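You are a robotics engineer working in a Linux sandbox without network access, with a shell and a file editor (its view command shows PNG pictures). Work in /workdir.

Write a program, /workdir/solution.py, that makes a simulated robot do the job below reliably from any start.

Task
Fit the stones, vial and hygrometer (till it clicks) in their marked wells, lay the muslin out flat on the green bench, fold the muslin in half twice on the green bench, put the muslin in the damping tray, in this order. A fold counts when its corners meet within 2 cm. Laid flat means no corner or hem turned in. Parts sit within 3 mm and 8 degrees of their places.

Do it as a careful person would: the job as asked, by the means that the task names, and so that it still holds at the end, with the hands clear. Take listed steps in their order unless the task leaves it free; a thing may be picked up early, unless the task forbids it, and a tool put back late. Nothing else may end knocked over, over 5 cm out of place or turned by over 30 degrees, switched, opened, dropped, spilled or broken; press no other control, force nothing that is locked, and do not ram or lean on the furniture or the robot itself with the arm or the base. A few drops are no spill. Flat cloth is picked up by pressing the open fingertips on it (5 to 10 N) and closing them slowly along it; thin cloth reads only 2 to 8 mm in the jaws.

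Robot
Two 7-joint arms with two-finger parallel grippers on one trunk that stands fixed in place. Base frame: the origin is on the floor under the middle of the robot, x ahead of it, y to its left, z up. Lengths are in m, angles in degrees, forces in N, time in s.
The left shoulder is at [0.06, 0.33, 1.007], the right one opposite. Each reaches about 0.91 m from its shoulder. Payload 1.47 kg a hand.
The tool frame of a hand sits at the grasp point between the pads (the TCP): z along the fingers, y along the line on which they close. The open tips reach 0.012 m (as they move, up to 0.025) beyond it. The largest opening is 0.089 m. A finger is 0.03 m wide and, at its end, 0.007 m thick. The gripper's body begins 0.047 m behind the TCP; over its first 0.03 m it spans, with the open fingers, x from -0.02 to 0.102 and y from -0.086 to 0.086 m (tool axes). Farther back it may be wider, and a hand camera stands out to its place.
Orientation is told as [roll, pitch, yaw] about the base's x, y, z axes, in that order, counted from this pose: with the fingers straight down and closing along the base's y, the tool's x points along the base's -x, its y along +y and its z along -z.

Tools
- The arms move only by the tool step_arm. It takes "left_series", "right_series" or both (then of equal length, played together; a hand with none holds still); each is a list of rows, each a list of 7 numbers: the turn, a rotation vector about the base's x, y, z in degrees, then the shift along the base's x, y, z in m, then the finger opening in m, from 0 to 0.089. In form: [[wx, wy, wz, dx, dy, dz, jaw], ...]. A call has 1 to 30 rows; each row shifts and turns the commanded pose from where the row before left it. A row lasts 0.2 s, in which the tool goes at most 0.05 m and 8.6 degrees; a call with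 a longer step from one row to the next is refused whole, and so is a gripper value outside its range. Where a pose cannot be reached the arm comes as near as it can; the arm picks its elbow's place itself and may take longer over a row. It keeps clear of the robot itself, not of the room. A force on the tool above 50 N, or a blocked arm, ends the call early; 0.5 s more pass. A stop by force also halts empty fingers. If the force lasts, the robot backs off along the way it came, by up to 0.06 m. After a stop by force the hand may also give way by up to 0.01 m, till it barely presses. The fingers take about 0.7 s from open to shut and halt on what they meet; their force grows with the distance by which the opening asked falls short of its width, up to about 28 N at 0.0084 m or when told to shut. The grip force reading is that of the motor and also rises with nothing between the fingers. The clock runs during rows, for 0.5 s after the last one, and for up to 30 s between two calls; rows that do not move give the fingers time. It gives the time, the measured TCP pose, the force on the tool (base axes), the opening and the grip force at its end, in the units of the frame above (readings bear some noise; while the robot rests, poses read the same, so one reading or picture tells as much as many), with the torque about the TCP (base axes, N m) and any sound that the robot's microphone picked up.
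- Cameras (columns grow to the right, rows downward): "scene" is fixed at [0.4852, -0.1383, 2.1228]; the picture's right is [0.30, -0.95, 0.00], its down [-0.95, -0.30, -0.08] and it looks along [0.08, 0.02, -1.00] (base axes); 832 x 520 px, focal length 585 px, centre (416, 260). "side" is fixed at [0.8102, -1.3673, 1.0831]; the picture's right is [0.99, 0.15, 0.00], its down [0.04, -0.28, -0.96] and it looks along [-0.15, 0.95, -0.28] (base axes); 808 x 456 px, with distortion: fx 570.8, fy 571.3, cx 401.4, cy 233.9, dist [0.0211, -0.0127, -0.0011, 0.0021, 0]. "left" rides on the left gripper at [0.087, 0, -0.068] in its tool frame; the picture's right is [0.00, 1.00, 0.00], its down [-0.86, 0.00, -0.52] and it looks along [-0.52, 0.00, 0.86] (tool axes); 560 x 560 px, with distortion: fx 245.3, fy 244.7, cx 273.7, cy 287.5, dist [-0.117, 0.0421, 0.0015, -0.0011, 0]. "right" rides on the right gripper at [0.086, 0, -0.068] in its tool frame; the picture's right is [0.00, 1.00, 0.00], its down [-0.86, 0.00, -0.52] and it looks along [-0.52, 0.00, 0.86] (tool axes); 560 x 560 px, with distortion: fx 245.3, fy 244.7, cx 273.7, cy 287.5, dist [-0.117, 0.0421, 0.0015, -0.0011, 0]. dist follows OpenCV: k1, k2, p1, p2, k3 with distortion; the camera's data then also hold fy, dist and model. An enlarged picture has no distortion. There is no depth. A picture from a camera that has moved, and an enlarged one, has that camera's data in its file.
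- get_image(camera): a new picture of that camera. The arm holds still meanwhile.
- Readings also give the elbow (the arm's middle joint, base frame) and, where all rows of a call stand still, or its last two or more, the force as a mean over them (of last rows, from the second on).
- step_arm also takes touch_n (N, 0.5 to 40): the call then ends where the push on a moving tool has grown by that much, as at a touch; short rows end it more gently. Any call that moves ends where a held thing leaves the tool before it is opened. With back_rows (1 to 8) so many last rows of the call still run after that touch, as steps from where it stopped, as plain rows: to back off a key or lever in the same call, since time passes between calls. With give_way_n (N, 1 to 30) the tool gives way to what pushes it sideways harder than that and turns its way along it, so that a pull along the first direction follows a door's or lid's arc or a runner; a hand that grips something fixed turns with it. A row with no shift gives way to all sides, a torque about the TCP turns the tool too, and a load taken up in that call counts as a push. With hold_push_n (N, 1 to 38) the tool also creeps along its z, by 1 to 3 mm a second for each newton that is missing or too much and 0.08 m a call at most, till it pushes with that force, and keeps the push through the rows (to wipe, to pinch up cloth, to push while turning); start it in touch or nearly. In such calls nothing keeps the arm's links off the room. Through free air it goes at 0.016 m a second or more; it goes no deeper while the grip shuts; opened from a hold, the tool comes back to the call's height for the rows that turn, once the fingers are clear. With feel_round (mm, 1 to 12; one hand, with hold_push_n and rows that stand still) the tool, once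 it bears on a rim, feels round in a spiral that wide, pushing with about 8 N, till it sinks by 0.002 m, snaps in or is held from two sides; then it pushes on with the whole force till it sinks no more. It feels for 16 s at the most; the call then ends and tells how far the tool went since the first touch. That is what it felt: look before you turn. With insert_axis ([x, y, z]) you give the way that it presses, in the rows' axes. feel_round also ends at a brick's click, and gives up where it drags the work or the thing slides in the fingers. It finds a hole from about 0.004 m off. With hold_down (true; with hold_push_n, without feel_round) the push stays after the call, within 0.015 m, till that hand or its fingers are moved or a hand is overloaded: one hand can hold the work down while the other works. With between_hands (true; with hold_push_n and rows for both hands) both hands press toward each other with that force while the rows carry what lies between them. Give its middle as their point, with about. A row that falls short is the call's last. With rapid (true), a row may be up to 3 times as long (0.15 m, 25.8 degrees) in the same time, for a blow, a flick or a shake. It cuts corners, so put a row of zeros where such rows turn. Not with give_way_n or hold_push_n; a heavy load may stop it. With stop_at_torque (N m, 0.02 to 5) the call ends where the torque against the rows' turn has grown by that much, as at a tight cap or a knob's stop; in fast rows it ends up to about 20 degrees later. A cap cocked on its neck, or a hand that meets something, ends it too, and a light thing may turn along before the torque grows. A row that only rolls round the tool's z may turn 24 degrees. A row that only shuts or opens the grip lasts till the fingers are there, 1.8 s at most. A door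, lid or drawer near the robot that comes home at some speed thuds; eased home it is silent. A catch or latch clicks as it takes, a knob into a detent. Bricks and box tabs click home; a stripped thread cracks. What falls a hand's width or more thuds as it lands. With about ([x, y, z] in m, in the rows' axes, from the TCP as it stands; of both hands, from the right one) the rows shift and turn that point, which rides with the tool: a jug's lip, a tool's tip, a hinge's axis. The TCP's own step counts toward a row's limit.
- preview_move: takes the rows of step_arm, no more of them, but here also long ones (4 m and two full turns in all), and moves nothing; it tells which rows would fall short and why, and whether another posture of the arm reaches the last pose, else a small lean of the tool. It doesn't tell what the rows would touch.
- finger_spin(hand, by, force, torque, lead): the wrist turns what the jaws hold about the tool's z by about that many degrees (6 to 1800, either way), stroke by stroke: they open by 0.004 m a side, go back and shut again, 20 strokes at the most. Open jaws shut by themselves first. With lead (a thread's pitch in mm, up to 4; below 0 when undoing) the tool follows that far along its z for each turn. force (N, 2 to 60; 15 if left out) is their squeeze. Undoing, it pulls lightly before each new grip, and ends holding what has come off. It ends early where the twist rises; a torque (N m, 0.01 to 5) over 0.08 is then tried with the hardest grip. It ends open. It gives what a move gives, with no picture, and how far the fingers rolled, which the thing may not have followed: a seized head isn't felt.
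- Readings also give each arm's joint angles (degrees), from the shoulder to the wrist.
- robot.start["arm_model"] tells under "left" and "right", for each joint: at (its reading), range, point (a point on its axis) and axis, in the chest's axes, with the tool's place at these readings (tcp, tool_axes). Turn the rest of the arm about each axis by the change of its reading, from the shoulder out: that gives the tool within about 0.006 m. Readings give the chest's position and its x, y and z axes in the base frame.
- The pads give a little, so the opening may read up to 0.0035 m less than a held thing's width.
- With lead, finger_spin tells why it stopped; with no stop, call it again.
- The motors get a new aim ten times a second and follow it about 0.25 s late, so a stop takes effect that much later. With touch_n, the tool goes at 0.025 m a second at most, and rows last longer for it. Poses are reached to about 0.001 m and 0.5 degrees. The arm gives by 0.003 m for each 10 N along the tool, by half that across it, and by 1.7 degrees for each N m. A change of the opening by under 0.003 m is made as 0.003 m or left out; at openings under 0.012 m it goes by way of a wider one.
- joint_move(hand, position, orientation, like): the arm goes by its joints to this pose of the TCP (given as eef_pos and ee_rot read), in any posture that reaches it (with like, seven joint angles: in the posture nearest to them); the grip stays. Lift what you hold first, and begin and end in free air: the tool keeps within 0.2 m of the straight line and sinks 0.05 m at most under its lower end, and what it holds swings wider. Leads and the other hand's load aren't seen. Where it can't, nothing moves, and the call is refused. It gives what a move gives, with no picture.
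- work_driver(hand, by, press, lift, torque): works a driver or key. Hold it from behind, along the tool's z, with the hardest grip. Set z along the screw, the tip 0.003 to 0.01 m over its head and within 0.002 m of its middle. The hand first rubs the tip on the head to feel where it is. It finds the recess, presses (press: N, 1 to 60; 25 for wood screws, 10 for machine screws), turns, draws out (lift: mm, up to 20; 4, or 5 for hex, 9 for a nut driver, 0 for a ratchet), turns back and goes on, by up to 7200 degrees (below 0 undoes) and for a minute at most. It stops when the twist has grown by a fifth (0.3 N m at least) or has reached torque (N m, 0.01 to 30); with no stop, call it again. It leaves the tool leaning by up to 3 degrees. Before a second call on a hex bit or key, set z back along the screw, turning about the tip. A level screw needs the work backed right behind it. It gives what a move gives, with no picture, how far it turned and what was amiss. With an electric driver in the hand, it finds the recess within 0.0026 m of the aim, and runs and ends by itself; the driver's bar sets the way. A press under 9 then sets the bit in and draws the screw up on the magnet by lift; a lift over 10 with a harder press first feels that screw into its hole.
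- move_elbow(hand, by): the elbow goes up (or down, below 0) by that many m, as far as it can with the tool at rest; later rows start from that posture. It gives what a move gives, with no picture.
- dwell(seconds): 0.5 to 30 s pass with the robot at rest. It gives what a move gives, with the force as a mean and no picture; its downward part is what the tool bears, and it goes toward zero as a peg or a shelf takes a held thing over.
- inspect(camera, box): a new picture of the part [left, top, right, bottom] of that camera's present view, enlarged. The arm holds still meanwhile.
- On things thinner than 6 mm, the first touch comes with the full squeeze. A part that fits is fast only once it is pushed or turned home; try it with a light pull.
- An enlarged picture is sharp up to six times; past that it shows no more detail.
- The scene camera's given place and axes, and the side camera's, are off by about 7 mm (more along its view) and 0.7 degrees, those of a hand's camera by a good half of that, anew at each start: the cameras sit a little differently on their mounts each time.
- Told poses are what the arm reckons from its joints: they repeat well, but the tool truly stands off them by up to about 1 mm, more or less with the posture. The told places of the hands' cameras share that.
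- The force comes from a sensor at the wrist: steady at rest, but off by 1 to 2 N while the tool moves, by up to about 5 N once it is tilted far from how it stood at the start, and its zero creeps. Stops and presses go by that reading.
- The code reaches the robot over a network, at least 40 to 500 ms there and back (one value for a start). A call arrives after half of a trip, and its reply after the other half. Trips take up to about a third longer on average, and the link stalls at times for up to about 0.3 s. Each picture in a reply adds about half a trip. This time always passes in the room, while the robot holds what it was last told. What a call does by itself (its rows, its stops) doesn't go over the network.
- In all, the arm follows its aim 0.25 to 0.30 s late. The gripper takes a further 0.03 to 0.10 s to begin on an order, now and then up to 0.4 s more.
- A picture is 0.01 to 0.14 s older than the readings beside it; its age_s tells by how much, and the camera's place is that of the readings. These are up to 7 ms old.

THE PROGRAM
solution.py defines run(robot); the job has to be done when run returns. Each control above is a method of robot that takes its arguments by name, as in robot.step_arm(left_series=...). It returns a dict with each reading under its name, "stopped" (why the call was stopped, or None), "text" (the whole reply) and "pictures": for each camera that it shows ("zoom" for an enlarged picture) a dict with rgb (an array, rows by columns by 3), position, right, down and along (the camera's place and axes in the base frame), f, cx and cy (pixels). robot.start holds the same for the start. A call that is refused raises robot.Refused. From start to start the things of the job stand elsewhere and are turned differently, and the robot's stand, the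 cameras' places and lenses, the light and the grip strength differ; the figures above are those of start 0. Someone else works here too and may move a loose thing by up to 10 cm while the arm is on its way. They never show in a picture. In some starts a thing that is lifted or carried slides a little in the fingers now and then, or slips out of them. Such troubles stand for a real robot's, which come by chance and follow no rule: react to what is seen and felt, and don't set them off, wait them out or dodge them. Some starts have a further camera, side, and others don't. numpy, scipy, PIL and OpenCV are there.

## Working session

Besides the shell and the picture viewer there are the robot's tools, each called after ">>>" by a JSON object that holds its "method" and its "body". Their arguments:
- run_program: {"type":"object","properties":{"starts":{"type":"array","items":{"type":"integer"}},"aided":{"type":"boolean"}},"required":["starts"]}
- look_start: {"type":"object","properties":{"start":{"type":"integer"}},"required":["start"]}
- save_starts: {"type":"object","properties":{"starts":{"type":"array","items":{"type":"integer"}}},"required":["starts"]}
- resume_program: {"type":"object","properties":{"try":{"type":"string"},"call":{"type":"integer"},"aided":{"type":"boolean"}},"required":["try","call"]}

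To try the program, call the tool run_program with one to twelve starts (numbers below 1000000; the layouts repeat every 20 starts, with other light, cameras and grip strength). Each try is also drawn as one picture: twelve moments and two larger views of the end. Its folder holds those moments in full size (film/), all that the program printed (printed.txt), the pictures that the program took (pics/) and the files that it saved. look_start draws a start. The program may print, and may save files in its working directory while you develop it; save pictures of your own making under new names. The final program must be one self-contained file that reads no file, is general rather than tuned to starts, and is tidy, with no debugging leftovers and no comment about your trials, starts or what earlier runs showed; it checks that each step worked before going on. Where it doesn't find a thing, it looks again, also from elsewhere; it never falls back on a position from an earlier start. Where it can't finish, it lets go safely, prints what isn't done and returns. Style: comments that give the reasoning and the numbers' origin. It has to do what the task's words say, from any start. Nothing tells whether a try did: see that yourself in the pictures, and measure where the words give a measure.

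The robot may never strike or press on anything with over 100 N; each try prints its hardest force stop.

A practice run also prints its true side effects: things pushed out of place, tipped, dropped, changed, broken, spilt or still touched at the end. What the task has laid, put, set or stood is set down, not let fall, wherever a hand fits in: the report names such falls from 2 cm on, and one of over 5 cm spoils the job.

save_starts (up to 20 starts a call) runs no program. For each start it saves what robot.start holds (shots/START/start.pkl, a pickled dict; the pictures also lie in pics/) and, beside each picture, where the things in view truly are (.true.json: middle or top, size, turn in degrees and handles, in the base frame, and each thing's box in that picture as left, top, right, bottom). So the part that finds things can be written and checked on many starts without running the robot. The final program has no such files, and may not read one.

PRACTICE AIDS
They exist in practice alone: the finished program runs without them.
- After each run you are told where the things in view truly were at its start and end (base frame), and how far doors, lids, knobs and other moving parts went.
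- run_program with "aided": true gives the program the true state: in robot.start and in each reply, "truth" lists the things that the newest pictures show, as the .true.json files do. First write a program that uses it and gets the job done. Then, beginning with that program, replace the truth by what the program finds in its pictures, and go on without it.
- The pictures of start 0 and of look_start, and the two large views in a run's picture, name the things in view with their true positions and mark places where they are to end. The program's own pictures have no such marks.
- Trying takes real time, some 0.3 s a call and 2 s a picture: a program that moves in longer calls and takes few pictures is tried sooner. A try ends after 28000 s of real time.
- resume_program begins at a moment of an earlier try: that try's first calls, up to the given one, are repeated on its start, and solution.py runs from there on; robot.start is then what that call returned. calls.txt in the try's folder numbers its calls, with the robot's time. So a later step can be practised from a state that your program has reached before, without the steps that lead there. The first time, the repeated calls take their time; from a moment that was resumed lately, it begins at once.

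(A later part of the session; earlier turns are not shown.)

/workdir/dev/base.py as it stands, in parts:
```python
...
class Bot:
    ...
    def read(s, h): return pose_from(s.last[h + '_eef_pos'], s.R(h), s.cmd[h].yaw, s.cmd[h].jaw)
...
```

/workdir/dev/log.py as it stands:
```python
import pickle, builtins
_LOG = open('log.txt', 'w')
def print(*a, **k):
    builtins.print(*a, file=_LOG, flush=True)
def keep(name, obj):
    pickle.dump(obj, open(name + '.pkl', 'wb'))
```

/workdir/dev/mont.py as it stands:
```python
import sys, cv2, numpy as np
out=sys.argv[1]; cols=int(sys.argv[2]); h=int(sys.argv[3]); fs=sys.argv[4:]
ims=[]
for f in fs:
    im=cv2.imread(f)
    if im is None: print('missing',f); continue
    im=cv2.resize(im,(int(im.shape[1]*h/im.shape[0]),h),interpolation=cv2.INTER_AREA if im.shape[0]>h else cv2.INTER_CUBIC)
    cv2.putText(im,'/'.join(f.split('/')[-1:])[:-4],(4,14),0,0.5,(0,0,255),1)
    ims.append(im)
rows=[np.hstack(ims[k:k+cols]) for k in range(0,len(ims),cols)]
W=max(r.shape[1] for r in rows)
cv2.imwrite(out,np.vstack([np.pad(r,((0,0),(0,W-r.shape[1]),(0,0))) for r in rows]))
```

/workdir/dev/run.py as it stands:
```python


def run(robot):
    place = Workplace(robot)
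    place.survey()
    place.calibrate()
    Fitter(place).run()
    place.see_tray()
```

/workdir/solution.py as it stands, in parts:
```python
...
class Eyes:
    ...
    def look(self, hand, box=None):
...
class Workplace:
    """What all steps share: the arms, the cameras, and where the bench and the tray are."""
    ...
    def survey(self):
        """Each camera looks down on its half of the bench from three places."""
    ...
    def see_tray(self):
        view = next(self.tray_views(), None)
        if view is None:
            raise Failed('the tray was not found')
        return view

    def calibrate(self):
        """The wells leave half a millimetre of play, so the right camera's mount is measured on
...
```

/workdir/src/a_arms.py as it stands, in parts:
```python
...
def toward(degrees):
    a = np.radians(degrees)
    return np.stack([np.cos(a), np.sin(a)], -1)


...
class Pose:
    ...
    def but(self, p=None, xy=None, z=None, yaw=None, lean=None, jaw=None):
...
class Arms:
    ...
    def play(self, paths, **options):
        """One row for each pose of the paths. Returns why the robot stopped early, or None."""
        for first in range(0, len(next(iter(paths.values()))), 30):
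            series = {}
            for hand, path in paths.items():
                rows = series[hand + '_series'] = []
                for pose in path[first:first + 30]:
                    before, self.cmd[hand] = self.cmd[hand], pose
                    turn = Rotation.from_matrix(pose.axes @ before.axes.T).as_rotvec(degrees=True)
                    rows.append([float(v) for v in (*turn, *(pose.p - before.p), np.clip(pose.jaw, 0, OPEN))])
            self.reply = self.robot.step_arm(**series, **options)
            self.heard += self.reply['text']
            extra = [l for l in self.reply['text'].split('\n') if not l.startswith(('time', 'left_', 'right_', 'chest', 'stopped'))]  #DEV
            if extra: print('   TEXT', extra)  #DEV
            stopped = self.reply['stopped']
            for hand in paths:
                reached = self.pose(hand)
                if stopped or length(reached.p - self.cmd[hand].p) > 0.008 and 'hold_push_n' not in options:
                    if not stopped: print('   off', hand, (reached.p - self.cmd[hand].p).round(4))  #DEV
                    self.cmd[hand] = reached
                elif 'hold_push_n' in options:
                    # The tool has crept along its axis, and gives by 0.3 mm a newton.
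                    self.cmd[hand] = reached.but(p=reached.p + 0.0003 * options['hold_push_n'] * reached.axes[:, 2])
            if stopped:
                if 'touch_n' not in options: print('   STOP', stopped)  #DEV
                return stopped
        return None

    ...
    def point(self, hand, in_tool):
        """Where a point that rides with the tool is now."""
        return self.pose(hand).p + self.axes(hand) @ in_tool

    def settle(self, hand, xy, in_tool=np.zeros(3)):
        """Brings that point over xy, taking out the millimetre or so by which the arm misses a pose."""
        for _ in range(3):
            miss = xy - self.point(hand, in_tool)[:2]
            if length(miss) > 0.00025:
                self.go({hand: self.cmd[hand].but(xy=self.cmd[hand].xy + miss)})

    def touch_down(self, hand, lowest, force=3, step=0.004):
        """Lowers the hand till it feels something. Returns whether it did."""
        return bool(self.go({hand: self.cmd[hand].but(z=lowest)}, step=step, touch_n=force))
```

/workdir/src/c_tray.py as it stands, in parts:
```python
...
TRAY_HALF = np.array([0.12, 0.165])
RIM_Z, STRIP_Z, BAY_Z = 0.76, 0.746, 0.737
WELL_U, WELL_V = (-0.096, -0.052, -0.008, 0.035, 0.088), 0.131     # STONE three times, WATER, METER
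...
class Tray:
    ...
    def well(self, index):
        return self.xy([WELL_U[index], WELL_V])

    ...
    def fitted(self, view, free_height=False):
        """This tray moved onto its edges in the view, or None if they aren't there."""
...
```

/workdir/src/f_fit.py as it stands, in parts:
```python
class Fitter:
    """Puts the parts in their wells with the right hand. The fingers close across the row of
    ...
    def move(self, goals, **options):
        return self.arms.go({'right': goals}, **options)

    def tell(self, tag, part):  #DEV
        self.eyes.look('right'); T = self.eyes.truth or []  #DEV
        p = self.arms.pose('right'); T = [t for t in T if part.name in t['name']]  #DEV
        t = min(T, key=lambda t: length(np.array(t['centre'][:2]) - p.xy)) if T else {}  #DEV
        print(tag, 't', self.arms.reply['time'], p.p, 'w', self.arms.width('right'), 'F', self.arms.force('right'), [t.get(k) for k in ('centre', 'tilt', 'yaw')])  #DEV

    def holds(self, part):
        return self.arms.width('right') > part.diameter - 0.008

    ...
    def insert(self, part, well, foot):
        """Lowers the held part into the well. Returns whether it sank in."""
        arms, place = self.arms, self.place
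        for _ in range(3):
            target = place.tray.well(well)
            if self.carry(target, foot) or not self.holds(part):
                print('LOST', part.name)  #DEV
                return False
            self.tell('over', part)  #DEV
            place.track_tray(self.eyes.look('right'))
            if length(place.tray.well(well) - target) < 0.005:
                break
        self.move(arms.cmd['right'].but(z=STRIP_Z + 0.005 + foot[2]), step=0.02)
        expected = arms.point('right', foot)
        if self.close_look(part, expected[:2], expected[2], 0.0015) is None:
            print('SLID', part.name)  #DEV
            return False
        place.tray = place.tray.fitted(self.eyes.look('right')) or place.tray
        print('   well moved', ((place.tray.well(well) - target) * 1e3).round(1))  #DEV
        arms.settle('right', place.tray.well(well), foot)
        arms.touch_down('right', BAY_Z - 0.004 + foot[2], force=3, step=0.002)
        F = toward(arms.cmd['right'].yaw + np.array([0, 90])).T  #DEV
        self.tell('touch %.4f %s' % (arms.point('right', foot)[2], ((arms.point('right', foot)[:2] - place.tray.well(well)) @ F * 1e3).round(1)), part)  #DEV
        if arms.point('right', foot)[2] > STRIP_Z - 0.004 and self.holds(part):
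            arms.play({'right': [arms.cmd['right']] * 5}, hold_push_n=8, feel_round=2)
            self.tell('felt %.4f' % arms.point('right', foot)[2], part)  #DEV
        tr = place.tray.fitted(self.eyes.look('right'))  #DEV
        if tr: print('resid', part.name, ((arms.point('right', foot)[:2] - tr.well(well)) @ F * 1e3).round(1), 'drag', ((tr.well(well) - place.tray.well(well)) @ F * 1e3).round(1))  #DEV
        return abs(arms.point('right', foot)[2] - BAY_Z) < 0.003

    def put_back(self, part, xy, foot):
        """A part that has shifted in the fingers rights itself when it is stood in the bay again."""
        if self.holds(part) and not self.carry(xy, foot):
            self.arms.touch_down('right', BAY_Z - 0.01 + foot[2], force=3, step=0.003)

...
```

```bash
cd /workdir; ls runs/011_start22 | head -20; ls runs/011_start22/pics | head -8; head -c 1200 runs/011_start22/calls.txt; for s in 21 22 24 25 34 38; do echo == $s; grep -E "resid|^touch|^felt|mount" runs/011_start$s/log.txt | cut -c1-150 | head -24; done
```

```text
bench.png
calls.txt
film
film.png
log.txt
pics
printed.txt
solution.py
000_left.json
000_left.png
000_right.json
000_right.png
000_scene.json
000_scene.png
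000_side.json
000_side.png
1 0.1 s get_image
2 0.2 s get_image
3 2.1 s step_arm
4 5.9 s step_arm
5 6.0 s get_image
6 6.1 s get_image
7 8.9 s step_arm
8 9.0 s get_image
9 9.1 s get_image
10 15.5 s step_arm
11 15.6 s get_image
12 19.1 s step_arm
13 19.1 s get_image
14 23.6 s step_arm
15 23.7 s get_image
16 26.9 s step_arm
17 27.0 s get_image
18 30.2 s step_arm
19 30.2 s get_image
20 30.4 s inspect
21 33.3 s step_arm
22 33.4 s inspect
23 34.3 s step_arm
24 35.1 s step_arm
25 35.9 s step_arm
26 37.5 s step_arm
27 38.5 s step_arm
28 39.8 s step_arm
29 39.9 s get_image
30 40.0 s inspect
31 41.0 s step_arm
32 42.5 s step_arm
33 42.5 s get_image
34 42.6 s get_image
35 43.5 s step_arm
36 43.6 s inspect
37 43.7 s get_image
38 44.8 s step_arm
39 45.6 s step_arm
40 46.4 s step_arm
41 47.9 s step_arm
42 48.0 s get_image
43 65.2 s step_arm
44 65.3 s get_image
45 65.4 s get_image
46 66.5 s step_arm
47 68.1 s step_arm
48 70.8 s step_arm
49 72.2 s step_arm
50 73.2 s step_arm
51 74.8 s step_arm
52 74.9 s get_image
53 75.0 s inspect
54 76.8 s step_arm
55 76.8 s inspect
56 77.7 s step_arm
57 78.5 s step_arm
58 79.4 s step_arm
59 81.0 s step_arm
60 82.0 s step_arm
61 83.2 s step_arm
62 83.3 s get_image
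63 83.4 s inspect
64 84.5 == 21
mount 4 [ 1.7  0.5 -6. ] [ 0.03  0.06 -0.45] 0.23 [ 0.4173 -0.4523] -0.8
touch 0.7469 [0.3 0.7] t 61.3 [ 0.3221 -0.3196  0.787 ] w 0.032 F [-0.2  0.   0.8] [[0.321, -0.32, 0.759], 0, 179.0]
felt 0.7376 t 65.2 [ 0.3244 -0.3195  0.7777] w 0.032 F [-0.3  0.2  1.1] [[0.324, -0.319, 0.75], 2, 179.0]
resid stone [-2.2  0.6] drag [-0.1 -0.1]
== 22
mount 4 [-2.  -5.6  3.7] [-0.04  0.13 -0.22] 0.19 [ 0.374  -0.4415] 187.7
touch 0.7470 [0.7 0. ] t 47.9 [ 0.4848 -0.5596  0.7866] w 0.0321 F [ 0.1 -0.1  0.6] [[0.484, -0.56, 0.759], 0, 8.0]
felt 0.7431 t 65.2 [ 0.484  -0.5604  0.7827] w 0.0321 F [3.8 2.  9.3] [[0.481, -0.561, 0.756], 19, 9.0]
resid stone [2.  0.6] drag [-0.5  0.1]
touch 0.7472 [0.5 0.3] t 91.5 [ 0.4856 -0.5599  0.7861] w 0.0321 F [0.1 0.2 0.3] [[0.484, -0.56, 0.759], 0, 8.0]
felt 0.7432 t 108.8 [ 0.4854 -0.5598  0.7821] w 0.0321 F [0.3 0.8 8.9] [[0.482, -0.56, 0.756], 17, 7.0]
resid stone [1.  0.2] drag [-0.2 -0. ]
touch 0.7473 [-0.2  0.2] t 137.0 [ 0.4863 -0.56    0.7856] w 0.0321 F [0.7 0.3 0.1] [[0.485, -0.561, 0.759], 0, 8.0]
felt 0.7418 t 154.3 [ 0.4876 -0.5586  0.7801] w 0.0321 F [ 4.2 -0.6  9. ] [[0.484, -0.56, 0.754], 21, 8.0]
resid stone [-1.8 -1.4] drag [0.9 0.5]
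touch 0.7371 [-1.1  0.3] t 183.4 [ 0.4865 -0.5599  0.7757] w 0.0321 F [1.5 0.8 0.4] [[0.486, -0.56, 0.749], 0, 9.0]
resid stone [-1.2  0.1] drag [0.2 0.2]
touch 0.7473 [-0.2  0.2] t 211.4 [ 0.4418 -0.5661  0.7852] w 0.0321 F [0.7 0.5 0.1] [[0.441, -0.567, 0.759], 0, 8.0]
felt 0.7424 t 228.7 [ 0.444  -0.5649  0.7803] w 0.0321 F [1.3 1.4 8. ] [[0.442, -0.566, 0.754], 18, 7.0]
resid stone [-2.8 -0.7] drag [0.2 0.1]
touch 0.7372 [-0.7  0.5] t 256.2 [ 0.4429 -0.5661  0.776 ] w 0.0315 F [0.6 0.5 0.5] [[0.442, -0.567, 0.749], 0, 2.0]
resid stone [-1.2  0.6] drag [ 0.5 -0.1]
touch 0.7382 [-0.7  0.1] t 285.8 [ 0.3997 -0.5715  0.7758] w 0.0321 F [ 1.6  0.6 -0.3] [[0.398, -0.572, 0.75], 0, 8.0]
resid stone [-0.9  0.3] drag [ 0.2 -0.1]
touch 0.7469 [0.1 0.3] t 313.2 [ 0.356  -0.5785  0.8049] w 0.0261 F [0.1 0.3 0.4] [[0.355, -0.579, 0.784], 0, 8.0]
felt 0.7372 t 315.9 [ 0.357  -0.578   0.7952] w 0.0261 F [0.9 1.1 0.7] [[0.356, -0.578, 0.774], 1, 7.0]
resid vial [-1.  -0.3] drag [-0.2 -0.2]
== 24
mount 4 [ 2.2 -1.1  3.5] [ 0.36 -0.03  0.18] 0.16 [ 0.3992 -0.5296] 351.5
touch 0.7371 [-0.8  0.7] t 65.6 [ 0.3241 -0.3875  0.7761] w 0.0319 F [ 0.4 -0.3  0.8] [[0.322, -0.387, 0.749], 0, 171.0]
resid stone [-0.9  0.6] drag [0.1 0.1]
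== 25
mount 4 [-1.9 -6.8  4.5] [-0.24  0.11 -0.43] 0.19 [ 0.4104 -0.386 ] 183.7
touch 0.7369 [-0.6  0.1] t 47.3 [ 0.5151 -0.5116  0.777 ] w 0.032 F [ 0.4 -0.3  0.3] [[0.515, -0.512, 0.749], 0, 4.0]
resid stone [-0.3  0.3] drag [-0.3 -0.2]
touch 0.7468 [ 0.6 -0.2] t 75.5 [ 0.4697 -0.514   0.7855] w 0.032 F [ 0.2 -0.1  0. ] [[0.469, -0.514, 0.759], 0, 4.0]
felt 0.7410 t 92.9 [ 0.4708 -0.5154  0.7797] w 0.032 F [ 4.  -0.9  7.4] [[0.468, -0.515, 0.754], 23, 2.0]
resid stone [-0.5  1.5] drag [-0.  0.]
touch 0.7372 [-0.5  0.3] t 118.9 [ 0.4714 -0.5147  0.7754] w 0.032 F [0.3 0.  0.2] [[0.47, -0.515, 0.749], 0, 4.0]
resid stone [-0.6  0.3] drag [ 0.1 -0. ]
touch 0.7371 [-0.8  0.1] t 148.4 [ 0.4268 -0.5169  0.7745] w 0.032 F [0.7 0.  0.5] [[0.426, -0.517, 0.749], 0, 4.0]
resid stone [-0.9  0.2] drag [ 0.1 -0.1]
touch 0.7372 [-1.  -0.7] t 177.7 [ 0.3835 -0.5194  0.7959] w 0.0259 F [ 1.  -0.5  1.4] [[0.383, -0.519, 0.774], 0, 4.0]
resid vial [-1.2 -0.6] drag [ 0.1 -0.1]
== 34
mount 4 [-0.4 -7.3 -4.2] [-0.15 -0.35  0.01] 0.18 [ 0.3701 -0.4783] 192.6
touch 0.7370 [-0.6  0. ] t 59.4 [ 0.4931 -0.5852  0.7759] w 0.0319 F [0.  0.1 0.1] [[0.491, -0.586, 0.749], 0, 13.0]
resid stone [-0.5  0.2] drag [-0.1 -0.2]
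touch 0.7469 [ 0.8 -0.7] t 93.3 [ 0.447  -0.5946  0.7857] w 0.0319 F [0.1 0.3 0.4] [[0.446, -0.595, 0.759], 0, 13.0]
felt 0.7413 t 111.0 [ 0.4478 -0.5949  0.7801] w 0.0319 F [2.9 0.2 8.8] [[0.445, -0.596, 0.754], 25, 14.0]
resid stone [-0.3  0.1] drag [ 0.1 -0.2]
touch 0.7370 [-0.3 -0.4] t 144.0 [ 0.4489 -0.5944  0.7752] w 0.0319 F [-0.3 -0.3  0.7] [[0.447, -0.595, 0.749], 0, 14.0]
resid stone [-0.7 -0.5] drag [0.4 0.1]
touch 0.7368 [-0.7 -0.2] t 181.4 [ 0.4063 -0.6046  0.775 ] w 0.0319 F [ 0.  -0.1  0.2] [[0.405, -0.605, 0.749], 0, 13.0]
resid stone [-0.8  0. ] drag [ 0.1 -0.3]
touch 0.7467 [ 0.3 -0.1] t 245.7 [ 0.3634 -0.6141  0.8056] w 0.026 F [-0.5  0.   0.6] [[0.361, -0.615, 0.784], 0, 12.0]
felt 0.7450 t 263.4 [ 0.3637 -0.6144  0.8039] w 0.026 F [1.5 1.2 6.7] [[0.361, -0.616, 0.782], 10, 11.0]
resid vial [-0.1  0.7] drag [-0.2  0. ]
touch 0.7371 [-1.2 -0.2] t 297.9 [ 0.3645 -0.6142  0.7955] w 0.026 F [0.9 0.  0.1] [[0.362, -0.615, 0.774], 0, 11.0]
resid vial [-1.2  0. ] drag [-0.  -0.2]
== 38
mount 4 [ 6.4 -1.4 -8.2] [-0.17 -0.15  0.33] 0.19 [ 0.4494 -0.3971] 158.9
touch 0.7469 [-0.1 -0.3] t 54.7 [ 0.4908 -0.5545  0.7855] w 0.0321 F [ 0.7 -0.3  0.1] [[0.49, -0.554, 0.759], 0, -21.0]
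felt 0.7370 t 73.1 [ 0.4923 -0.5554  0.7756] w 0.0321 F [-0.9  1.8  8.1] [[0.492, -0.554, 0.749], 0, -22.0]
resid stone [-2.  -0.2] drag [0.1 0. ]
touch 0.7469 [ 0.1 -0. ] t 106.5 [ 0.4497 -0.5389  0.7856] w 0.0321 F [ 0.4 -0.2 -0.1] [[0.449, -0.538, 0.759], 0, -21.0]
felt 0.7368 t 124.7 [ 0.4511 -0.5389  0.7755] w 0.0321 F [-1.1  1.5  8.7] [[0.45, -0.538, 0.749], 0, -21.0]
resid stone [-1.2 -0.6] drag [-0.1 -0. ]
touch 0.7370 [-1.1  0.1] t 157.7 [ 0.4096 -0.5231  0.7751] w 0.0321 F [ 0.7 -0.5  0.6] [[0.409, -0.522, 0.749], 0, -21.0]
resid stone [-1.5  0.2] drag [ 0.4 -0. ]
touch 0.7471 [-0.3  0.6] t 188.1 [ 0.3674 -0.5074  0.8061] w 0.0259 F [-0.1  0.  -0.1] [[0.367, -0.507, 0.784], 0, -21.0]
felt 0.7454 t 205.7 [ 0.3681 -0.5076  0.8044] w 0.0259 F [2.  0.7 7. ] [[0.368, -0.507, 0.782], 8, -21.0]
resid vial [-1.3  0.4] drag [-0.2 -0. ]
touch 0.7471 [ 0.2 -0.2] t 235.5 [ 0.3678 -0.5067  0.8057] w 0.0259 F [-0.1  0.1  0.2] [[0.367, -0.506, 0.784], 0, -20.0]
felt 0.7453 t 253.0 [ 0.3689 -0.5068  0.8039] w 0.0259 F [1.  0.1 6.9] [[0.368, -0.506, 0.782], 9, -18.0]
resid vial [-1.2 -0.7] drag [-0.   0.1]
touch 0.7471 [ 0.5 -0.7] t 282.8 [ 0.367  -0.5056  0.8061] w 0.0259 F [-0.2  0.  -0.3] [[0.367, -0.505, 0.784], 0, -18.0]
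felt 0.7449 t 300.3 [ 0.3674 -0.5069  0.8039] w 0.0259 F [2.2 0.5 8.4] [[0.367, -0.506, 0.782], 10, -15.0]
resid vial [-0.9  0.2] drag [ 0.1 -0.1]
touch 0.7470 [-0.1 -0.3] t 330.3 [ 0.3681 -0.5066  0.8054] w 0.0257 F [-0.1 -0.1  0.3] [[0.367, -0.506, 0.784], 0, -15.0]
felt 0.7370 t 348.7 [ 0.3691 -0.5061  0.7954] w 0.0257 F [-0.7 -3.8  9.1] [[0.368, -0.506, 0.774], 1, -16.0]
resid vial [-1.  -0.6] drag [-0.2  0.1]
```

```bash
cd /workdir; python3 -c "
import json
for t in json.load(open('shots/1/pics/000_scene.true.json'))[:12] if isinstance(json.load(open('shots/1/pics/000_scene.true.json')),list) else [json.load(open('shots/1/pics/000_scene.true.json'))]: print(str(t)[:900])
" 2>&1 | cut -c1-1500; ls shots/1 shots/1/pics
```

```text
{'time_s': 0.0, 'things': [{'name': 'damping tray', 'centre': [0.417, -0.452, 0.745], 'size': [0.24, 0.33, 0.03], 'yaw': -1.0, 'tilt': 0, 'foot_top_z': [0.73, 0.76], 'box': [265, 158, 426, 271]}, {'name': 'clay stone', 'centre': [0.361, -0.561, 0.749], 'size': [0.032, 0.032, 0.024], 'yaw': 179.0, 'tilt': 0, 'foot_top_z': [0.737, 0.761], 'box': [322, 173, 335, 188]}, {'name': 'clay stone', 'centre': [0.362, -0.493, 0.749], 'size': [0.032, 0.032, 0.024], 'yaw': 179.0, 'tilt': 0, 'foot_top_z': [0.737, 0.761], 'box': [341, 183, 354, 198]}, {'name': 'clay stone', 'centre': [0.363, -0.425, 0.749], 'size': [0.032, 0.032, 0.024], 'yaw': 179.0, 'tilt': 0, 'foot_top_z': [0.737, 0.761], 'box': [361, 194, 374, 209]}, {'name': 'water vial', 'centre': [0.472, -0.453, 0.774], 'size': [0.026, 0.026, 0.074], 'yaw': 179.0, 'tilt': 0, 'foot_top_z': [0.737, 0.811], 'box': [324, 200, 337, 227]}, {'name': 'hy
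shots/1:
pics
start.pkl

shots/1/pics:
000_left.json
000_left.png
000_left.true.json
000_right.json
000_right.png
000_right.true.json
000_scene.json
000_scene.png
000_scene.true.json
000_side.json
000_side.png
000_side.true.json
```

```bash
cd /workdir; grep -h TEXT runs/011_start*/log.txt | sed 's/[0-9.-]\+/N/g' | sort | uniq -c | sort -rn | cut -c1-420 | head; grep -h -A12 -m1 "hygro" runs/011_start25/log.txt | grep -v TEXT | cut -c1-170; cat runs/010_start13/printed.txt | head -20
```

```text
   1167    TEXT ["right joints allow a turn about the tool's z of: [N, N]"]
     22    TEXT ["left joints allow a turn about the tool's z of: [N, N]", "right joints allow a turn about the tool's z of: [N, N]"]
     15    TEXT ["right joints allow a turn about the tool's z of: [N, N]", 'the right tool went since the first touch: [N, N, N]']
   seen hygrometer [ 0.0551 -0.0991] 0.4 -0.4
   near [([-0.0, -1.3], 0.3, 0.8)]
gripped t 197.3 [ 0.3488 -0.2892  0.7742] w 0.0443 F [0.4 0.1 0.3] [[0.35, -0.289, 0.748], 0, -176.0]
   near [([-1.6, -1.6], 0.1, 0.2)]
```

```bash
cd /workdir; grep -v TEXT runs/011_start25/log.txt | grep -A30 -m1 "seen hygro" | cut -c1-170; grep -h -E "push|top" runs/010_start13/log.txt runs/010_start14/log.txt | tail -12 | cut -c1-170; ls runs/011_start25/pics | tail -12
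```

```text
   seen hygrometer [ 0.0551 -0.0991] 0.4 -0.4
   near [([-0.0, -1.3], 0.3, 0.8)]
gripped t 197.3 [ 0.3488 -0.2892  0.7742] w 0.0443 F [0.4 0.1 0.3] [[0.35, -0.289, 0.748], 0, -176.0]
   near [([-1.6, -1.6], 0.1, 0.2)]
over t 200.9 [ 0.3309 -0.5234  0.8045] w 0.0443 F [ 0.3  0.  -0.1] [[0.332, -0.523, 0.779], 0, -176.0]
   fit 98 0.96 0.07
   near [([5.1, -1.5], 2.8, 0.4)]
SLID hygrometer
RETRY hygrometer
   fit 215 0.94 0.2
   fit 224 0.91 0.27
   seen hygrometer [-0.0004  0.0277] 0.5 -0.6
   near [([0.0, 1.1], 0.3, 0.8)]
gripped t 223.6 [ 0.4136 -0.4143  0.7742] w 0.0443 F [ 0.2 -0.4  0.6] [[0.413, -0.414, 0.748], 0, -176.0]
   near [([-0.5, -1.6], 0.1, 0.2)]
over t 226.7 [ 0.3312 -0.5229  0.805 ] w 0.0443 F [ 0.2  0.1 -0.2] [[0.331, -0.523, 0.779], 0, -176.0]
   fit 101 0.96 0.07
   near [([1.2, -2.3], 3.6, -0.9)]
SLID hygrometer
RETRY hygrometer
   fit 214 0.94 0.2
   fit 226 0.94 0.24
   seen hygrometer [0.0011 0.0272] 0.5 -0.9
   near [([0.0, 1.5], 0.3, 0.8)]
gripped t 251.0 [ 0.4123 -0.415   0.7743] w 0.0443 F [ 0.1 -0.2  0.6] [[0.412, -0.415, 0.748], 0, -176.0]
   near [([-0.5, -1.5], 0.1, 0.1)]
over t 254.0 [ 0.3312 -0.5224  0.8051] w 0.0443 F [ 0.  -0.3  0.3] [[0.331, -0.523, 0.779], 0, -176.0]
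   fit 104 0.96 0.13
   near [([3.5, -2.3], 3.5, -0.4)]
SLID hygrometer
RETRY hygrometer
push 10 0.0015 False t 186.2 [ 0.3875 -0.4229  0.7848] w 0.0 F [-3.7  0.9 10.9] [[0.388, -0.424, 0.749], 0, -163.0]
push 20 0.0000 False t 188.3 [ 0.3871 -0.423   0.7833] w 0.0 F [-7.1  2.2 19.4] [[0.387, -0.424, 0.748], 0, -163.0]
push 30 0.0000 False t 190.4 [ 0.3872 -0.423   0.7833] w 0.0 F [-11.5   3.6  30.4] [[0.387, -0.424, 0.748], 0, -163.0]
push 38 -0.0001 False t 192.5 [ 0.3873 -0.423   0.7832] w 0.0 F [-14.4   4.8  38.3] [[0.387, -0.424, 0.748], 0, -163.0]
top 0.0003 t 195.4 [ 0.3861 -0.4225  0.7836] w 0.0 F [-0.1  0.5  0.4] [[0.387, -0.424, 0.748], 0, -163.0]
top 0.0000 t 61.5 [ 0.4913 -0.5868  0.7853] w 0.0 F [ 0.2 -0.3  0.3] [[0.491, -0.587, 0.749], 0, 12.0]
   STOP stopped in row 5 (right hand): it sank and bears again, or is held from two sides; the commanded pose is now the measured one
top 0.0002 t 103.5 [ 0.4486 -0.5961  0.7855] w 0.0 F [0.3 0.  0.1] [[0.446, -0.596, 0.749], 0, 12.0]
   STOP stopped in row 5 (right hand): it sank and bears again, or is held from two sides; the commanded pose is now the measured one
top 0.0003 t 146.5 [ 0.4032 -0.6064  0.7856] w 0.0 F [0.1 0.2 0.7] [[0.402, -0.606, 0.749], 0, 12.0]
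   STOP stopped in row 5 (right hand): it sank and bears again, or is held from two sides; the commanded pose is now the measured one
top 0.0001 t 183.0 [ 0.3616 -0.6158  0.8354] w 0.0 F [0.3 0.2 0.5] [[0.36, -0.614, 0.774], 0, 12.0]
345_zoom.json
345_zoom.png
351_right.json
351_right.png
352_zoom.json
352_zoom.png
355_right.json
355_right.png
356_right.json
356_right.png
358_zoom.json
358_zoom.png
```

```bash
cd /workdir; python3 - <<'EOF'
import re
p='src/c_tray.py'; s=open(p).read()
s=s.replace("RIM_Z, STRIP_Z, BAY_Z = 0.76, 0.746, 0.737","RIM_Z, STRIP_Z, BAY_Z = 0.76, 0.747, 0.737")
open(p,'w').write(s)
p='src/a_arms.py'; s=open(p).read()
s=s.replace("if not l.startswith(('time', 'left_', 'right_', 'chest', 'stopped'))]","if not l.startswith(('time', 'left_', 'right_', 'chest', 'stopped')) and 'joints allow' not in l]")
open(p,'w').write(s)
p='src/f_fit.py'; s=open(p).read()
a=s.index("        self.move(arms.cmd['right'].but(z=STRIP_Z + 0.005 + foot[2]), step=0.02)")
b=s.index("    def put_back")
s=s[:a]+'''        over = arms.cmd['right'].but(z=STRIP_Z + 0.004 + foot[2])
        if self.move(over, step=0.005, touch_n=4):
            return False
        place.tray = place.tray.fitted(self.eyes.look('right')) or place.tray
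        print('   well moved', ((place.tray.well(well) - target) * 1e3).round(1))  #DEV
        # A part that is dragged over the rim tips between the pads, so the search round the aim
        # lifts it each time. Its rings lie as far apart as the well has play.
        for offset in (np.zeros(2), *0.0008 * toward(np.arange(0, 360, 60)), *0.0016 * toward(np.arange(0, 360, 36))):
            arms.settle('right', place.tray.well(well) + offset, foot)
            arms.touch_down('right', BAY_Z - 0.004 + foot[2], force=3, step=0.002)
            height = arms.point('right', foot)[2]
            F = toward(arms.cmd['right'].yaw + np.array([0, 90])).T  #DEV
            self.tell('touch %.4f %s' % (height, ((arms.point('right', foot)[:2] - place.tray.well(well)) @ F * 1e3).round(1)), part)  #DEV
            if not self.holds(part) or abs(height - STRIP_Z) > 0.0015:
                break
            self.move(arms.cmd['right'].but(z=over.z - 0.002))
        tr = place.tray.fitted(self.eyes.look('right'))  #DEV
        if tr: print('resid', part.name, ((arms.point('right', foot)[:2] - tr.well(well)) @ F * 1e3).round(1), 'drag', ((tr.well(well) - place.tray.well(well)) @ F * 1e3).round(1))  #DEV
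        # A part that has slid down in the fingers meets the floor early, but still below the rim.
        return height < STRIP_Z - 0.0015

'''+s[b:]
open(p,'w').write(s)
open('dev/run.py','w').write('''

def run(robot):
    import traceback
    try:
        place = Workplace(robot)
        place.survey()
        place.calibrate()
        Fitter(place).run()
        place.see_tray()
    except Exception:
        print(traceback.format_exc())
''')
EOF
cat dev/log.py src/[a-f]_*.py dev/run.py > solution.py; python3 -c "import ast;ast.parse(open('solution.py').read())"
```

```text
(no output)
```

>>> {"method": "run_program", "body": {"starts": [41,42,38,47,48], "aided": true}}

```text
start 41: the program ran to its end; ended at 201 s after 187 calls; force stops 0; side effects: none; picture: runs/012_start41/film.png
truly, at the start (base frame, m): damping tray middle [0.417, -0.452, 0.745], turned -1.0 degrees; clay stone middle [0.361, -0.561, 0.749], turned 179.0 degrees; clay stone middle [0.362, -0.493, 0.749], turned 179.0 degrees; clay stone middle [0.363, -0.425, 0.749], turned 179.0 degrees; water vial middle [0.472, -0.453, 0.774], turned 179.0 degrees; hygrometer middle [0.471, -0.553, 0.748], turned -1.0 degrees; muslin middle [0.603, 0.324, 0.752], its own corners [[0.617, 0.384, 0.731], [0.698, 0.328, 0.743], [0.575, 0.279, 0.753], [0.521, 0.374, 0.731]], 16% lying open; green bench top [0.58, -0.18, 0.73], turned -90.0 degrees; damper top [0.417, -0.495, 0.737], turned -1.0 degrees
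truly, at the end (base frame, m): damping tray middle [0.417, -0.452, 0.745], turned -1.0 degrees; clay stone middle [0.411, -0.321, 0.749], turned 179.0 degrees; clay stone middle [0.367, -0.32, 0.749], turned 179.0 degrees; clay stone middle [0.323, -0.32, 0.749], turned 179.0 degrees; water vial middle [0.454, -0.321, 0.774], turned 179.0 degrees; hygrometer middle [0.507, -0.322, 0.748], turned -1.0 degrees; muslin middle [0.603, 0.324, 0.752], its own corners [[0.617, 0.384, 0.731], [0.698, 0.328, 0.743], [0.575, 0.279, 0.753], [0.521, 0.374, 0.731]], 16% lying open; green bench top [0.58, -0.18, 0.73], turned -90.0 degrees; damper top [0.417, -0.495, 0.737], turned -1.0 degrees

start 42: the program ran to its end; ended at 234 s after 222 calls; force stops 0; side effects: none; picture: runs/012_start42/film.png
truly, at the start (base frame, m): damping tray middle [0.374, -0.443, 0.745], turned -172.0 degrees; clay stone middle [0.414, -0.327, 0.749], turned 8.0 degrees; clay stone middle [0.423, -0.394, 0.749], turned 8.0 degrees; clay stone middle [0.432, -0.461, 0.749], turned 8.0 degrees; water vial middle [0.319, -0.45, 0.774], turned 8.0 degrees; hygrometer middle [0.306, -0.351, 0.748], turned -172.0 degrees; muslin middle [0.534, 0.27, 0.747], its own corners [[0.589, 0.259, 0.731], [0.632, 0.229, 0.74], [0.479, 0.326, 0.746], [0.42, 0.321, 0.731]], 23% lying open; green bench top [0.58, -0.18, 0.73], turned -90.0 degrees; damper top [0.368, -0.4, 0.737], turned -172.0 degrees
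truly, at the end (base frame, m): damping tray middle [0.374, -0.443, 0.745], turned -172.0 degrees; clay stone middle [0.399, -0.571, 0.749], turned 8.0 degrees; clay stone middle [0.444, -0.565, 0.749], turned 8.0 degrees; clay stone middle [0.487, -0.56, 0.749], turned 8.0 degrees; water vial middle [0.357, -0.577, 0.774], turned 0.0 degrees; hygrometer middle [0.304, -0.584, 0.748], turned -172.0 degrees; muslin middle [0.534, 0.27, 0.747], its own corners [[0.589, 0.259, 0.731], [0.632, 0.229, 0.74], [0.479, 0.326, 0.746], [0.42, 0.321, 0.731]], 23% lying open; green bench top [0.58, -0.18, 0.73], turned -90.0 degrees; damper top [0.368, -0.4, 0.737], turned -172.0 degrees; filter flannel middle [0.675, -0.653, 0.75], its own corners [[0.663, -0.658, 0.731], [0.598, -0.74, 0.74], [0.628, -0.741, 0.771], [0.797, -0.591, 0.731]], 26% lying open

start 38: the program ran to its end; ended at 198 s after 173 calls; force stops 0; side effects: none; picture: runs/012_start38/film.png
truly, at the start (base frame, m): damping tray middle [0.449, -0.397, 0.745], turned 159.0 degrees; clay stone middle [0.54, -0.314, 0.749], turned -21.0 degrees; clay stone middle [0.515, -0.378, 0.749], turned -21.0 degrees; clay stone middle [0.491, -0.441, 0.749], turned -21.0 degrees; water vial middle [0.398, -0.377, 0.774], turned -21.0 degrees; hygrometer middle [0.433, -0.284, 0.748], turned 159.0 degrees; muslin middle [0.539, 0.19, 0.753], its own corners [[0.557, 0.221, 0.733], [0.633, 0.226, 0.763], [0.509, 0.154, 0.758], [0.401, 0.141, 0.731]], 17% lying open; green bench top [0.58, -0.23, 0.73], turned -90.0 degrees; damper top [0.464, -0.357, 0.737], turned 159.0 degrees; filter flannel middle [0.675, -0.703, 0.75], its own corners [[0.663, -0.708, 0.731], [0.598, -0.79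, 0.74], [0.628, -0.791, 0.771], [0.798, -0.641, 0.731]], 26% lying open
truly, at the end (base frame, m): damping tray middle [0.449, -0.397, 0.745], turned 159.0 degrees; clay stone middle [0.409, -0.522, 0.749], turned -21.0 degrees; clay stone middle [0.451, -0.538, 0.749], turned -21.0 degrees; clay stone middle [0.492, -0.554, 0.749], turned -21.0 degrees; water vial middle [0.369, -0.507, 0.774], turned -21.0 degrees; hygrometer middle [0.32, -0.488, 0.748], turned 159.0 degrees; muslin middle [0.539, 0.19, 0.753], its own corners [[0.557, 0.221, 0.733], [0.633, 0.226, 0.763], [0.509, 0.154, 0.758], [0.401, 0.141, 0.731]], 17% lying open; green bench top [0.58, -0.23, 0.73], turned -90.0 degrees; damper top [0.464, -0.357, 0.737], turned 159.0 degrees

start 47: the program ran to its end; ended at 216 s after 180 calls; force stops 0; side effects: none; picture: runs/012_start47/film.png
truly, at the start (base frame, m): damping tray middle [0.39, -0.42, 0.745], turned 163.0 degrees; clay stone middle [0.475, -0.331, 0.749], turned -17.0 degrees; clay stone middle [0.455, -0.396, 0.749], turned -17.0 degrees; clay stone middle [0.435, -0.461, 0.749], turned -17.0 degrees; water vial middle [0.337, -0.404, 0.774], turned -17.0 degrees; hygrometer middle [0.367, -0.308, 0.748], turned 163.0 degrees; muslin middle [0.6, 0.27, 0.755], its own corners [[0.639, 0.279, 0.731], [0.686, 0.296, 0.753], [0.534, 0.265, 0.779], [0.457, 0.288, 0.731]], 16% lying open; green bench top [0.58, -0.18, 0.73], turned -90.0 degrees; damper top [0.403, -0.379, 0.737], turned 163.0 degrees
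truly, at the end (base frame, m): damping tray middle [0.39, -0.42, 0.745], turned 163.0 degrees; clay stone middle [0.359, -0.547, 0.749], turned -17.0 degrees; clay stone middle [0.401, -0.561, 0.749], turned -17.0 degrees; clay stone middle [0.443, -0.573, 0.749], turned -17.0 degrees; water vial middle [0.318, -0.536, 0.774], turned -17.0 degrees; hygrometer middle [0.267, -0.519, 0.748], turned 163.0 degrees; muslin middle [0.6, 0.27, 0.755], its own corners [[0.639, 0.279, 0.731], [0.686, 0.296, 0.753], [0.534, 0.265, 0.779], [0.457, 0.288, 0.731]], 16% lying open; green bench top [0.58, -0.18, 0.73], turned -90.0 degrees; damper top [0.403, -0.379, 0.737], turned 163.0 degrees

start 48: the program ran to its end; ended at 123 s after 103 calls; force stops 0; side effects: none; picture: runs/012_start48/film.png
truly, at the start (base frame, m): damping tray middle [0.374, -0.465, 0.745], turned 19.0 degrees; clay stone middle [0.358, -0.587, 0.749], turned -161.0 degrees; clay stone middle [0.336, -0.523, 0.749], turned -161.0 degrees; clay stone middle [0.313, -0.459, 0.749], turned -161.0 degrees; water vial middle [0.426, -0.447, 0.774], turned -161.0 degrees; hygrometer middle [0.459, -0.541, 0.748], turned 19.0 degrees; muslin middle [0.588, 0.273, 0.752], its own corners [[0.59, 0.324, 0.731], [0.661, 0.332, 0.752], [0.565, 0.206, 0.731], [0.438, 0.266, 0.737]], 18% lying open; green bench top [0.58, -0.18, 0.73], turned -90.0 degrees; damper top [0.388, -0.506, 0.737], turned 19.0 degrees
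truly, at the end (base frame, m): damping tray middle [0.374, -0.465, 0.745], turned 19.0 degrees; clay stone middle [0.358, -0.587, 0.749], turned -161.0 degrees; clay stone middle [0.336, -0.523, 0.749], turned -161.0 degrees; clay stone middle [0.312, -0.456, 0.749], turned -160.0 degrees; water vial middle [0.426, -0.447, 0.774], turned -161.0 degrees; hygrometer middle [0.459, -0.541, 0.748], turned 19.0 degrees; muslin middle [0.588, 0.273, 0.752], its own corners [[0.59, 0.324, 0.731], [0.661, 0.332, 0.752], [0.565, 0.206, 0.731], [0.438, 0.266, 0.737]], 18% lying open; green bench top [0.58, -0.18, 0.73], turned -90.0 degrees; damper top [0.388, -0.506, 0.737], turned 19.0 degrees; filter flannel middle [0.675, -0.653, 0.75], its own corners [[0.663, -0.658, 0.731], [0.598, -0.74, 0.74], [0.628, -0.741, 0.771], [0.798, -0.591, 0.731]], 26% lying open
```

```bash
cd /workdir; for s in 41 42 38 47; do echo == $s; grep -E "resid|^touch|TEXT|push|RETRY" runs/012_start$s/log.txt | cut -c1-60 | paste -sd'|' | cut -c1-1500; done; echo; grep -v -E "^   (fit|spot)" runs/012_start48/log.txt | cut -c1-170 | head -50
```

```text
== 41
touch 0.7372 [-0.4 -0.1] t 55.2 [ 0.323  -0.3199  0.776 ] w |resid stone [-0.3 -0.2] drag [-0.1  0.1]|touch 0.7371 [-0.3  0. ] t 82.3 [ 0.3674 -0.3203  0.7757] w |resid stone [-0.5 -0.1] drag [0.2 0.2]|touch 0.7369 [-0.1  0.3] t 112.6 [ 0.4108 -0.3218  0.7751] w|resid stone [-0.3  0.4] drag [ 0.2 -0.2]|touch 0.7372 [-0.3 -0.4] t 143.1 [ 0.4549 -0.3214  0.7956] w|resid vial [-0.5 -0.4] drag [0.2 0. ]|touch 0.7460 [-0.   0.3] t 174.9 [ 0.5057 -0.3228  0.7828] w|touch 0.7384 [-0.8 -0.2] t 180.5 [ 0.5065 -0.3223  0.7752] w|resid hygrometer [-0.8 -0.4] drag [-0.1  0.2]|push 12 0.0012 False t 190.2 [ 0.5075 -0.3222  0.7845] w 0.0|   TEXT ['heard: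 snap']|push 18 -0.0001 False t 192.3 [ 0.5072 -0.3227  0.7832] w 0.|push 25 -0.0001 False t 194.3 [ 0.5072 -0.3226  0.7832] w 0.
== 42
touch 0.7369 [0.3 0.1] t 50.2 [ 0.4866 -0.5602  0.777 ] w 0.|resid stone [ 0.4 -0. ] drag [-0.1  0.1]|RETRY stone|touch 0.7372 [ 0.3 -0.2] t 96.0 [ 0.4423 -0.5656  0.7753] w |resid stone [-0.5 -0.2] drag [ 0.8 -0. ]|touch 0.7370 [0.4 0.1] t 127.8 [ 0.3983 -0.5717  0.7755] w 0|resid stone [0.4 0.2] drag [ 0.  -0.1]|touch 0.7461 [0.  0.4] t 158.2 [ 0.3557 -0.5784  0.805 ] w 0|touch 0.7459 [-1.   0.6] t 163.3 [ 0.3567 -0.5785  0.8048] w|touch 0.7369 [-0.9 -0.6] t 169.3 [ 0.3565 -0.5773  0.7958] w|resid vial [-0.5 -0.5] drag [-0.4 -0.1]|touch 0.7460 [0.2 0.4] t 201.9 [ 0.302  -0.5854  0.7831] w 0|touch 0.7462 [-0.6  0.8] t 207.0 [ 0.3029 -0.5857  0.7833] w|touch 0.7383 [-0.6 -0.2] t 212.9 [ 0.3028 -0.5847  0.7754] w|resid hygrometer [-0.6 -0.3] drag [-0.1  0.1]|push 12 0.0010 False t 222.4 [ 0.3038 -0.5838  0.7843] w 0.0|   TEXT ['heard: snap']|push 18 0.0000 False t 224.5 [ 0.3034 -0.584   0.7833] w 0.0|push 25 0.0000 False t 226.5 [ 0.3035 -0.584   0.7833] w 0.0
== 38
touch 0.7373 [-0.2  0.4] t 56.0 [ 0.4919 -0.5552  0.7772] w |resid stone [0.2 0.5] drag [-0.4 -0.1]|touch 0.7371 [ 0.1 -0.3] t 86.0 [ 0.4514 -0.5393  0.7757] w |resid stone [ 0.2 -0.2] drag [-0.2 -0.1]|touch 0.7370 [ 0.  -0.3] t 115.7 [ 0.409  -0.5228  0.7754] w|resid stone [ 0.1 -0.5] drag [-0.   0.1]|touch 0.7369 [-0.4  0.2] t 147.0 [ 0.3687 -0.5075  0.7959] w|resid vial [0.  0.1] drag [-0.4  0.1]|touch 0.7380 [-0.5 -0. ] t 176.9 [ 0.3209 -0.4887  0.7757] w|resid hygrometer [-0.5  0.1] drag [-0.  -0.1]|push 12 0.0009 False t 186.6 [ 0.3198 -0.4878  0.7842] w 0.0|push 18 0.0008 False t 188.7 [ 0.3199 -0.4878  0.7841] w 0.0|   TEXT ['heard: snap']|push 25 -0.0001 False t 190.9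 [ 0.3196 -0.4879  0.7832] w 0.
== 47
touch 0.7373 [-0.4 -0.1] t 57.1 [ 0.4447 -0.5734  0.7759] w |resid stone [-0.3 -0. ] drag [-0.  -0.1]|touch 0.7368 [0.1 0.1] t 91.5 [ 0.4033 -0.5613  0.7753] w 0.|resid stone [-0.2  0.1] drag [ 0.3 -0. ]|touch 0.7370 [ 0.3 -0.6] t 125.7 [ 0.3605 -0.5476  0.7752] w|resid stone [ 0.4 -0.4] drag [-0.  -0.2]|touch 0.7371 [-0.1 -0.1] t 159.8 [ 0.3195 -0.5364  0.7956] w|resid vial [-0.   0.1] drag [-0.1 -0.2]|touch 0.7385 [-0.6  0.1] t 193.6 [ 0.2682 -0.5197  0.7756] w|resid hygrometer [-0.3  0.2] drag [-0.3 -0.1]|push 12 0.0015 False t 203.9 [ 0.2695 -0.5199  0.7848] w 0.0|   TEXT ['heard: snap']|push 18 0.0004 False t 206.2 [ 0.2692 -0.5198  0.7837] w 0.0|push 25 0.0004 False t 208.5 [ 0.2693 -0.5199  0.7837] w 0.0

fingers left [-8.8 -4.7  4.9] 0.29
fingers right [-0.8  0.8 -5.5] 0.24
   TEXT ['right hand out of reach, approached as far as the arm can: row 4 (row 4: joint 2, 4 at its end (1 is at the shoulder); short by 0.015 m and 0.0 degrees)']
   off right [0.0554 0.0181 0.0014]
mount 4 [ 0.7  1.5 -7.1] [ 0.24 -0.25  0.06] 0.16 [ 0.3733 -0.4649] 19.3
   seen stone [-0.055  -0.1097] 0.2 -0.7
   seen stone [-0.055  -0.0419] 0.3 -0.6
   seen stone [-0.0552  0.026 ] 0.3 -0.3
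   near [([-0.6, 0.2], 0.2, -0.1)]
gripped t 48.8 [ 0.3142 -0.4576  0.7748] w 0.032 F [-0.1  0.4  0.4] [[0.313, -0.458, 0.749], 0, -161.0]
   near [([-11.0, 0.3], 8.6, -6.6), ([15.3, -0.8], 18.5, -11.5)]
RETRY stone
   seen stone [-0.0549 -0.1101] 0.3 -0.6
   seen stone [-0.0549 -0.0421] 0.4 -0.6
   seen stone [-0.055   0.0264] 0.3 -0.4
   near [([-0.5, -0.2], 0.2, -0.2)]
gripped t 62.9 [ 0.3132 -0.4576  0.7753] w 0.032 F [0.1 0.  0.2] [[0.313, -0.458, 0.749], 0, -161.0]
   near [([-11.1, 0.5], 7.9, -6.2)]
RETRY stone
   seen stone [-0.055  -0.1101] 0.2 -0.7
   seen stone [-0.055  -0.0421] 0.3 -0.6
   seen stone [-0.0552  0.0267] 0.4 -0.4
   near [([-0.5, 0.1], 0.2, -0.1)]
gripped t 76.4 [ 0.313  -0.4571  0.7752] w 0.032 F [0.  0.1 0.7] [[0.313, -0.457, 0.749], 0, -161.0]
   near [([-12.3, 0.8], 8.8, -6.6)]
RETRY stone
   seen stone [-0.055  -0.1097] 0.3 -0.7
   seen stone [-0.055  -0.0419] 0.4 -0.5
   seen stone [-0.0551  0.0274] 0.4 -0.3
   near [([-0.4, 0.2], 0.2, -0.2)]
gripped t 91.4 [ 0.3124 -0.457   0.7744] w 0.032 F [0.  0.3 0.5] [[0.313, -0.457, 0.749], 0, -161.0]
   near [([-11.7, 0.6], 8.0, -6.1)]
RETRY stone
   seen stone [-0.0551 -0.11  ] 0.2 -0.7
   seen stone [-0.055  -0.0421] 0.3 -0.6
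   seen stone [-0.055   0.0273] 0.4 -0.3
   near [([0.0, -0.2], 0.2, -0.1)]
gripped t 104.8 [ 0.3127 -0.4565  0.7747] w 0.032 F [0.1 0.2 0.6] [[0.313, -0.457, 0.749], 0, -161.0]
   near [([-12.1, 0.8], 8.5, -6.4)]
RETRY stone
   seen stone [-0.0551 -0.1097] 0.3 -0.7
   seen stone [-0.055  -0.0419] 0.3 -0.6
   seen stone [-0.0551  0.0282] 0.5 -0.5
   near [([-0.4, -0.0], 0.2, -0.1)]
gripped t 119.8 [ 0.313  -0.4554  0.7744] w 0.032 F [0.1 0.  0.4] [[0.312, -0.456, 0.749], 0, -160.0]
   near [([-12.7, 0.5], 9.6, -7.1)]
RETRY stone
Traceback (most recent call last):
  File "solution.py", line 848, in run
    Fitter(place).run()
```

```bash
cd /workdir; grep -v -E "^   (fit|spot)" runs/012_start42/log.txt | cut -c1-150 | sed -n '7,18p;44,62p'; ls runs/012_start48/pics | grep zoom.png | head -4; python3 dev/mont.py v/a.png 3 420 $(ls runs/012_start48/pics/*zoom.png | head -3)
```

```text
   near [([0.5, 0.8], 0.3, -0.2)]
gripped t 39.8 [ 0.4322 -0.461   0.7771] w 0.032 F [-0.1  0.1  0.3] [[0.432, -0.461, 0.749], 0, 8.0]
   near [([0.6, -1.0], 0.3, -0.4)]
over t 42.8 [ 0.4861 -0.5588  0.8093] w 0.032 F [-0.1 -0.1 -0.3] [[0.486, -0.558, 0.781], 0, 8.0]
   well moved [-0.6 -0.4]
touch 0.7369 [0.3 0.1] t 50.2 [ 0.4866 -0.5602  0.777 ] w 0.032 F [ 0.1 -0.1  0.3] [[0.486, -0.56, 0.749], 0, 8.0]
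resid stone [ 0.4 -0. ] drag [-0.1  0.1]
top -0.0002 t 57.9 [ 0.4858 -0.5598  0.7851] w 0.0 F [-0.1 -0.2  0.1] [[0.487, -0.56, 0.749], 0, 8.0]
   seen stone [-0.0549 -0.1106] 0.3 -0.4
   seen stone [-0.0549 -0.0424] 0.4 -0.3
   seen stone [-0.0974  0.1318] 0.7 -0.9
   near [([0.4, 0.6], 0.2, -0.1)]
   seen vial [0.0553 0.0003] 0.4 0.0
   seen vial [0.0717 0.0943] 4.9 2.5
   near [([-0.0, 0.0], 0.1, 0.2)]
gripped t 148.6 [ 0.3191 -0.4495  0.7959] w 0.026 F [-0.3 -0.3  0.2] [[0.319, -0.449, 0.774], 0, 8.0]
   near [([-0.1, -1.5], 0.3, -0.1)]
over t 151.8 [ 0.3562 -0.5765  0.8262] w 0.0255 F [-0.2 -0.2 -0.2] [[0.357, -0.576, 0.804], 0, 0.0]
   well moved [-1.2 -0.6]
touch 0.7461 [0.  0.4] t 158.2 [ 0.3557 -0.5784  0.805 ] w 0.0255 F [-0.3 -0.2 -0.1] [[0.356, -0.578, 0.783], 0, 0.0]
touch 0.7459 [-1.   0.6] t 163.3 [ 0.3567 -0.5785  0.8048] w 0.0255 F [-0.4  0.   0. ] [[0.357, -0.578, 0.783], 0, 0.0]
touch 0.7369 [-0.9 -0.6] t 169.3 [ 0.3565 -0.5773  0.7958] w 0.0255 F [-0.4 -0.3  0.2] [[0.357, -0.577, 0.774], 0, 0.0]
resid vial [-0.5 -0.5] drag [-0.4 -0.1]
top -0.0001 t 177.6 [ 0.3559 -0.5763  0.8352] w 0.0 F [-0.2 -0.3  0.3] [[0.357, -0.577, 0.774], 0, 0.0]
   seen hygrometer [ 0.0552 -0.0998] 0.8 0.1
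   near [([0.9, 0.0], 0.3, 1.0)]
gripped t 191.6 [ 0.3052 -0.3511  0.7741] w 0.0444 F [-0.3 -0.3  0.9] [[0.306, -0.351, 0.748], 0, -172.0]
   near [([-1.4, -1.4], 0.2, 0.0)]
over t 195.5 [ 0.303  -0.5843  0.8054] w 0.0444 F [-0.1 -0.3 -0.3] [[0.304, -0.584, 0.78], 0, -172.0]
   well moved [-1.1  0.1]
touch 0.7460 [0.2 0.4] t 201.9 [ 0.302  -0.5854  0.7831] w 0.0444 F [0.4 0.1 0.5] [[0.303, -0.585, 0.757], 1, -172.0]
026_zoom.png
028_zoom.png
037_zoom.png
043_zoom.png
```

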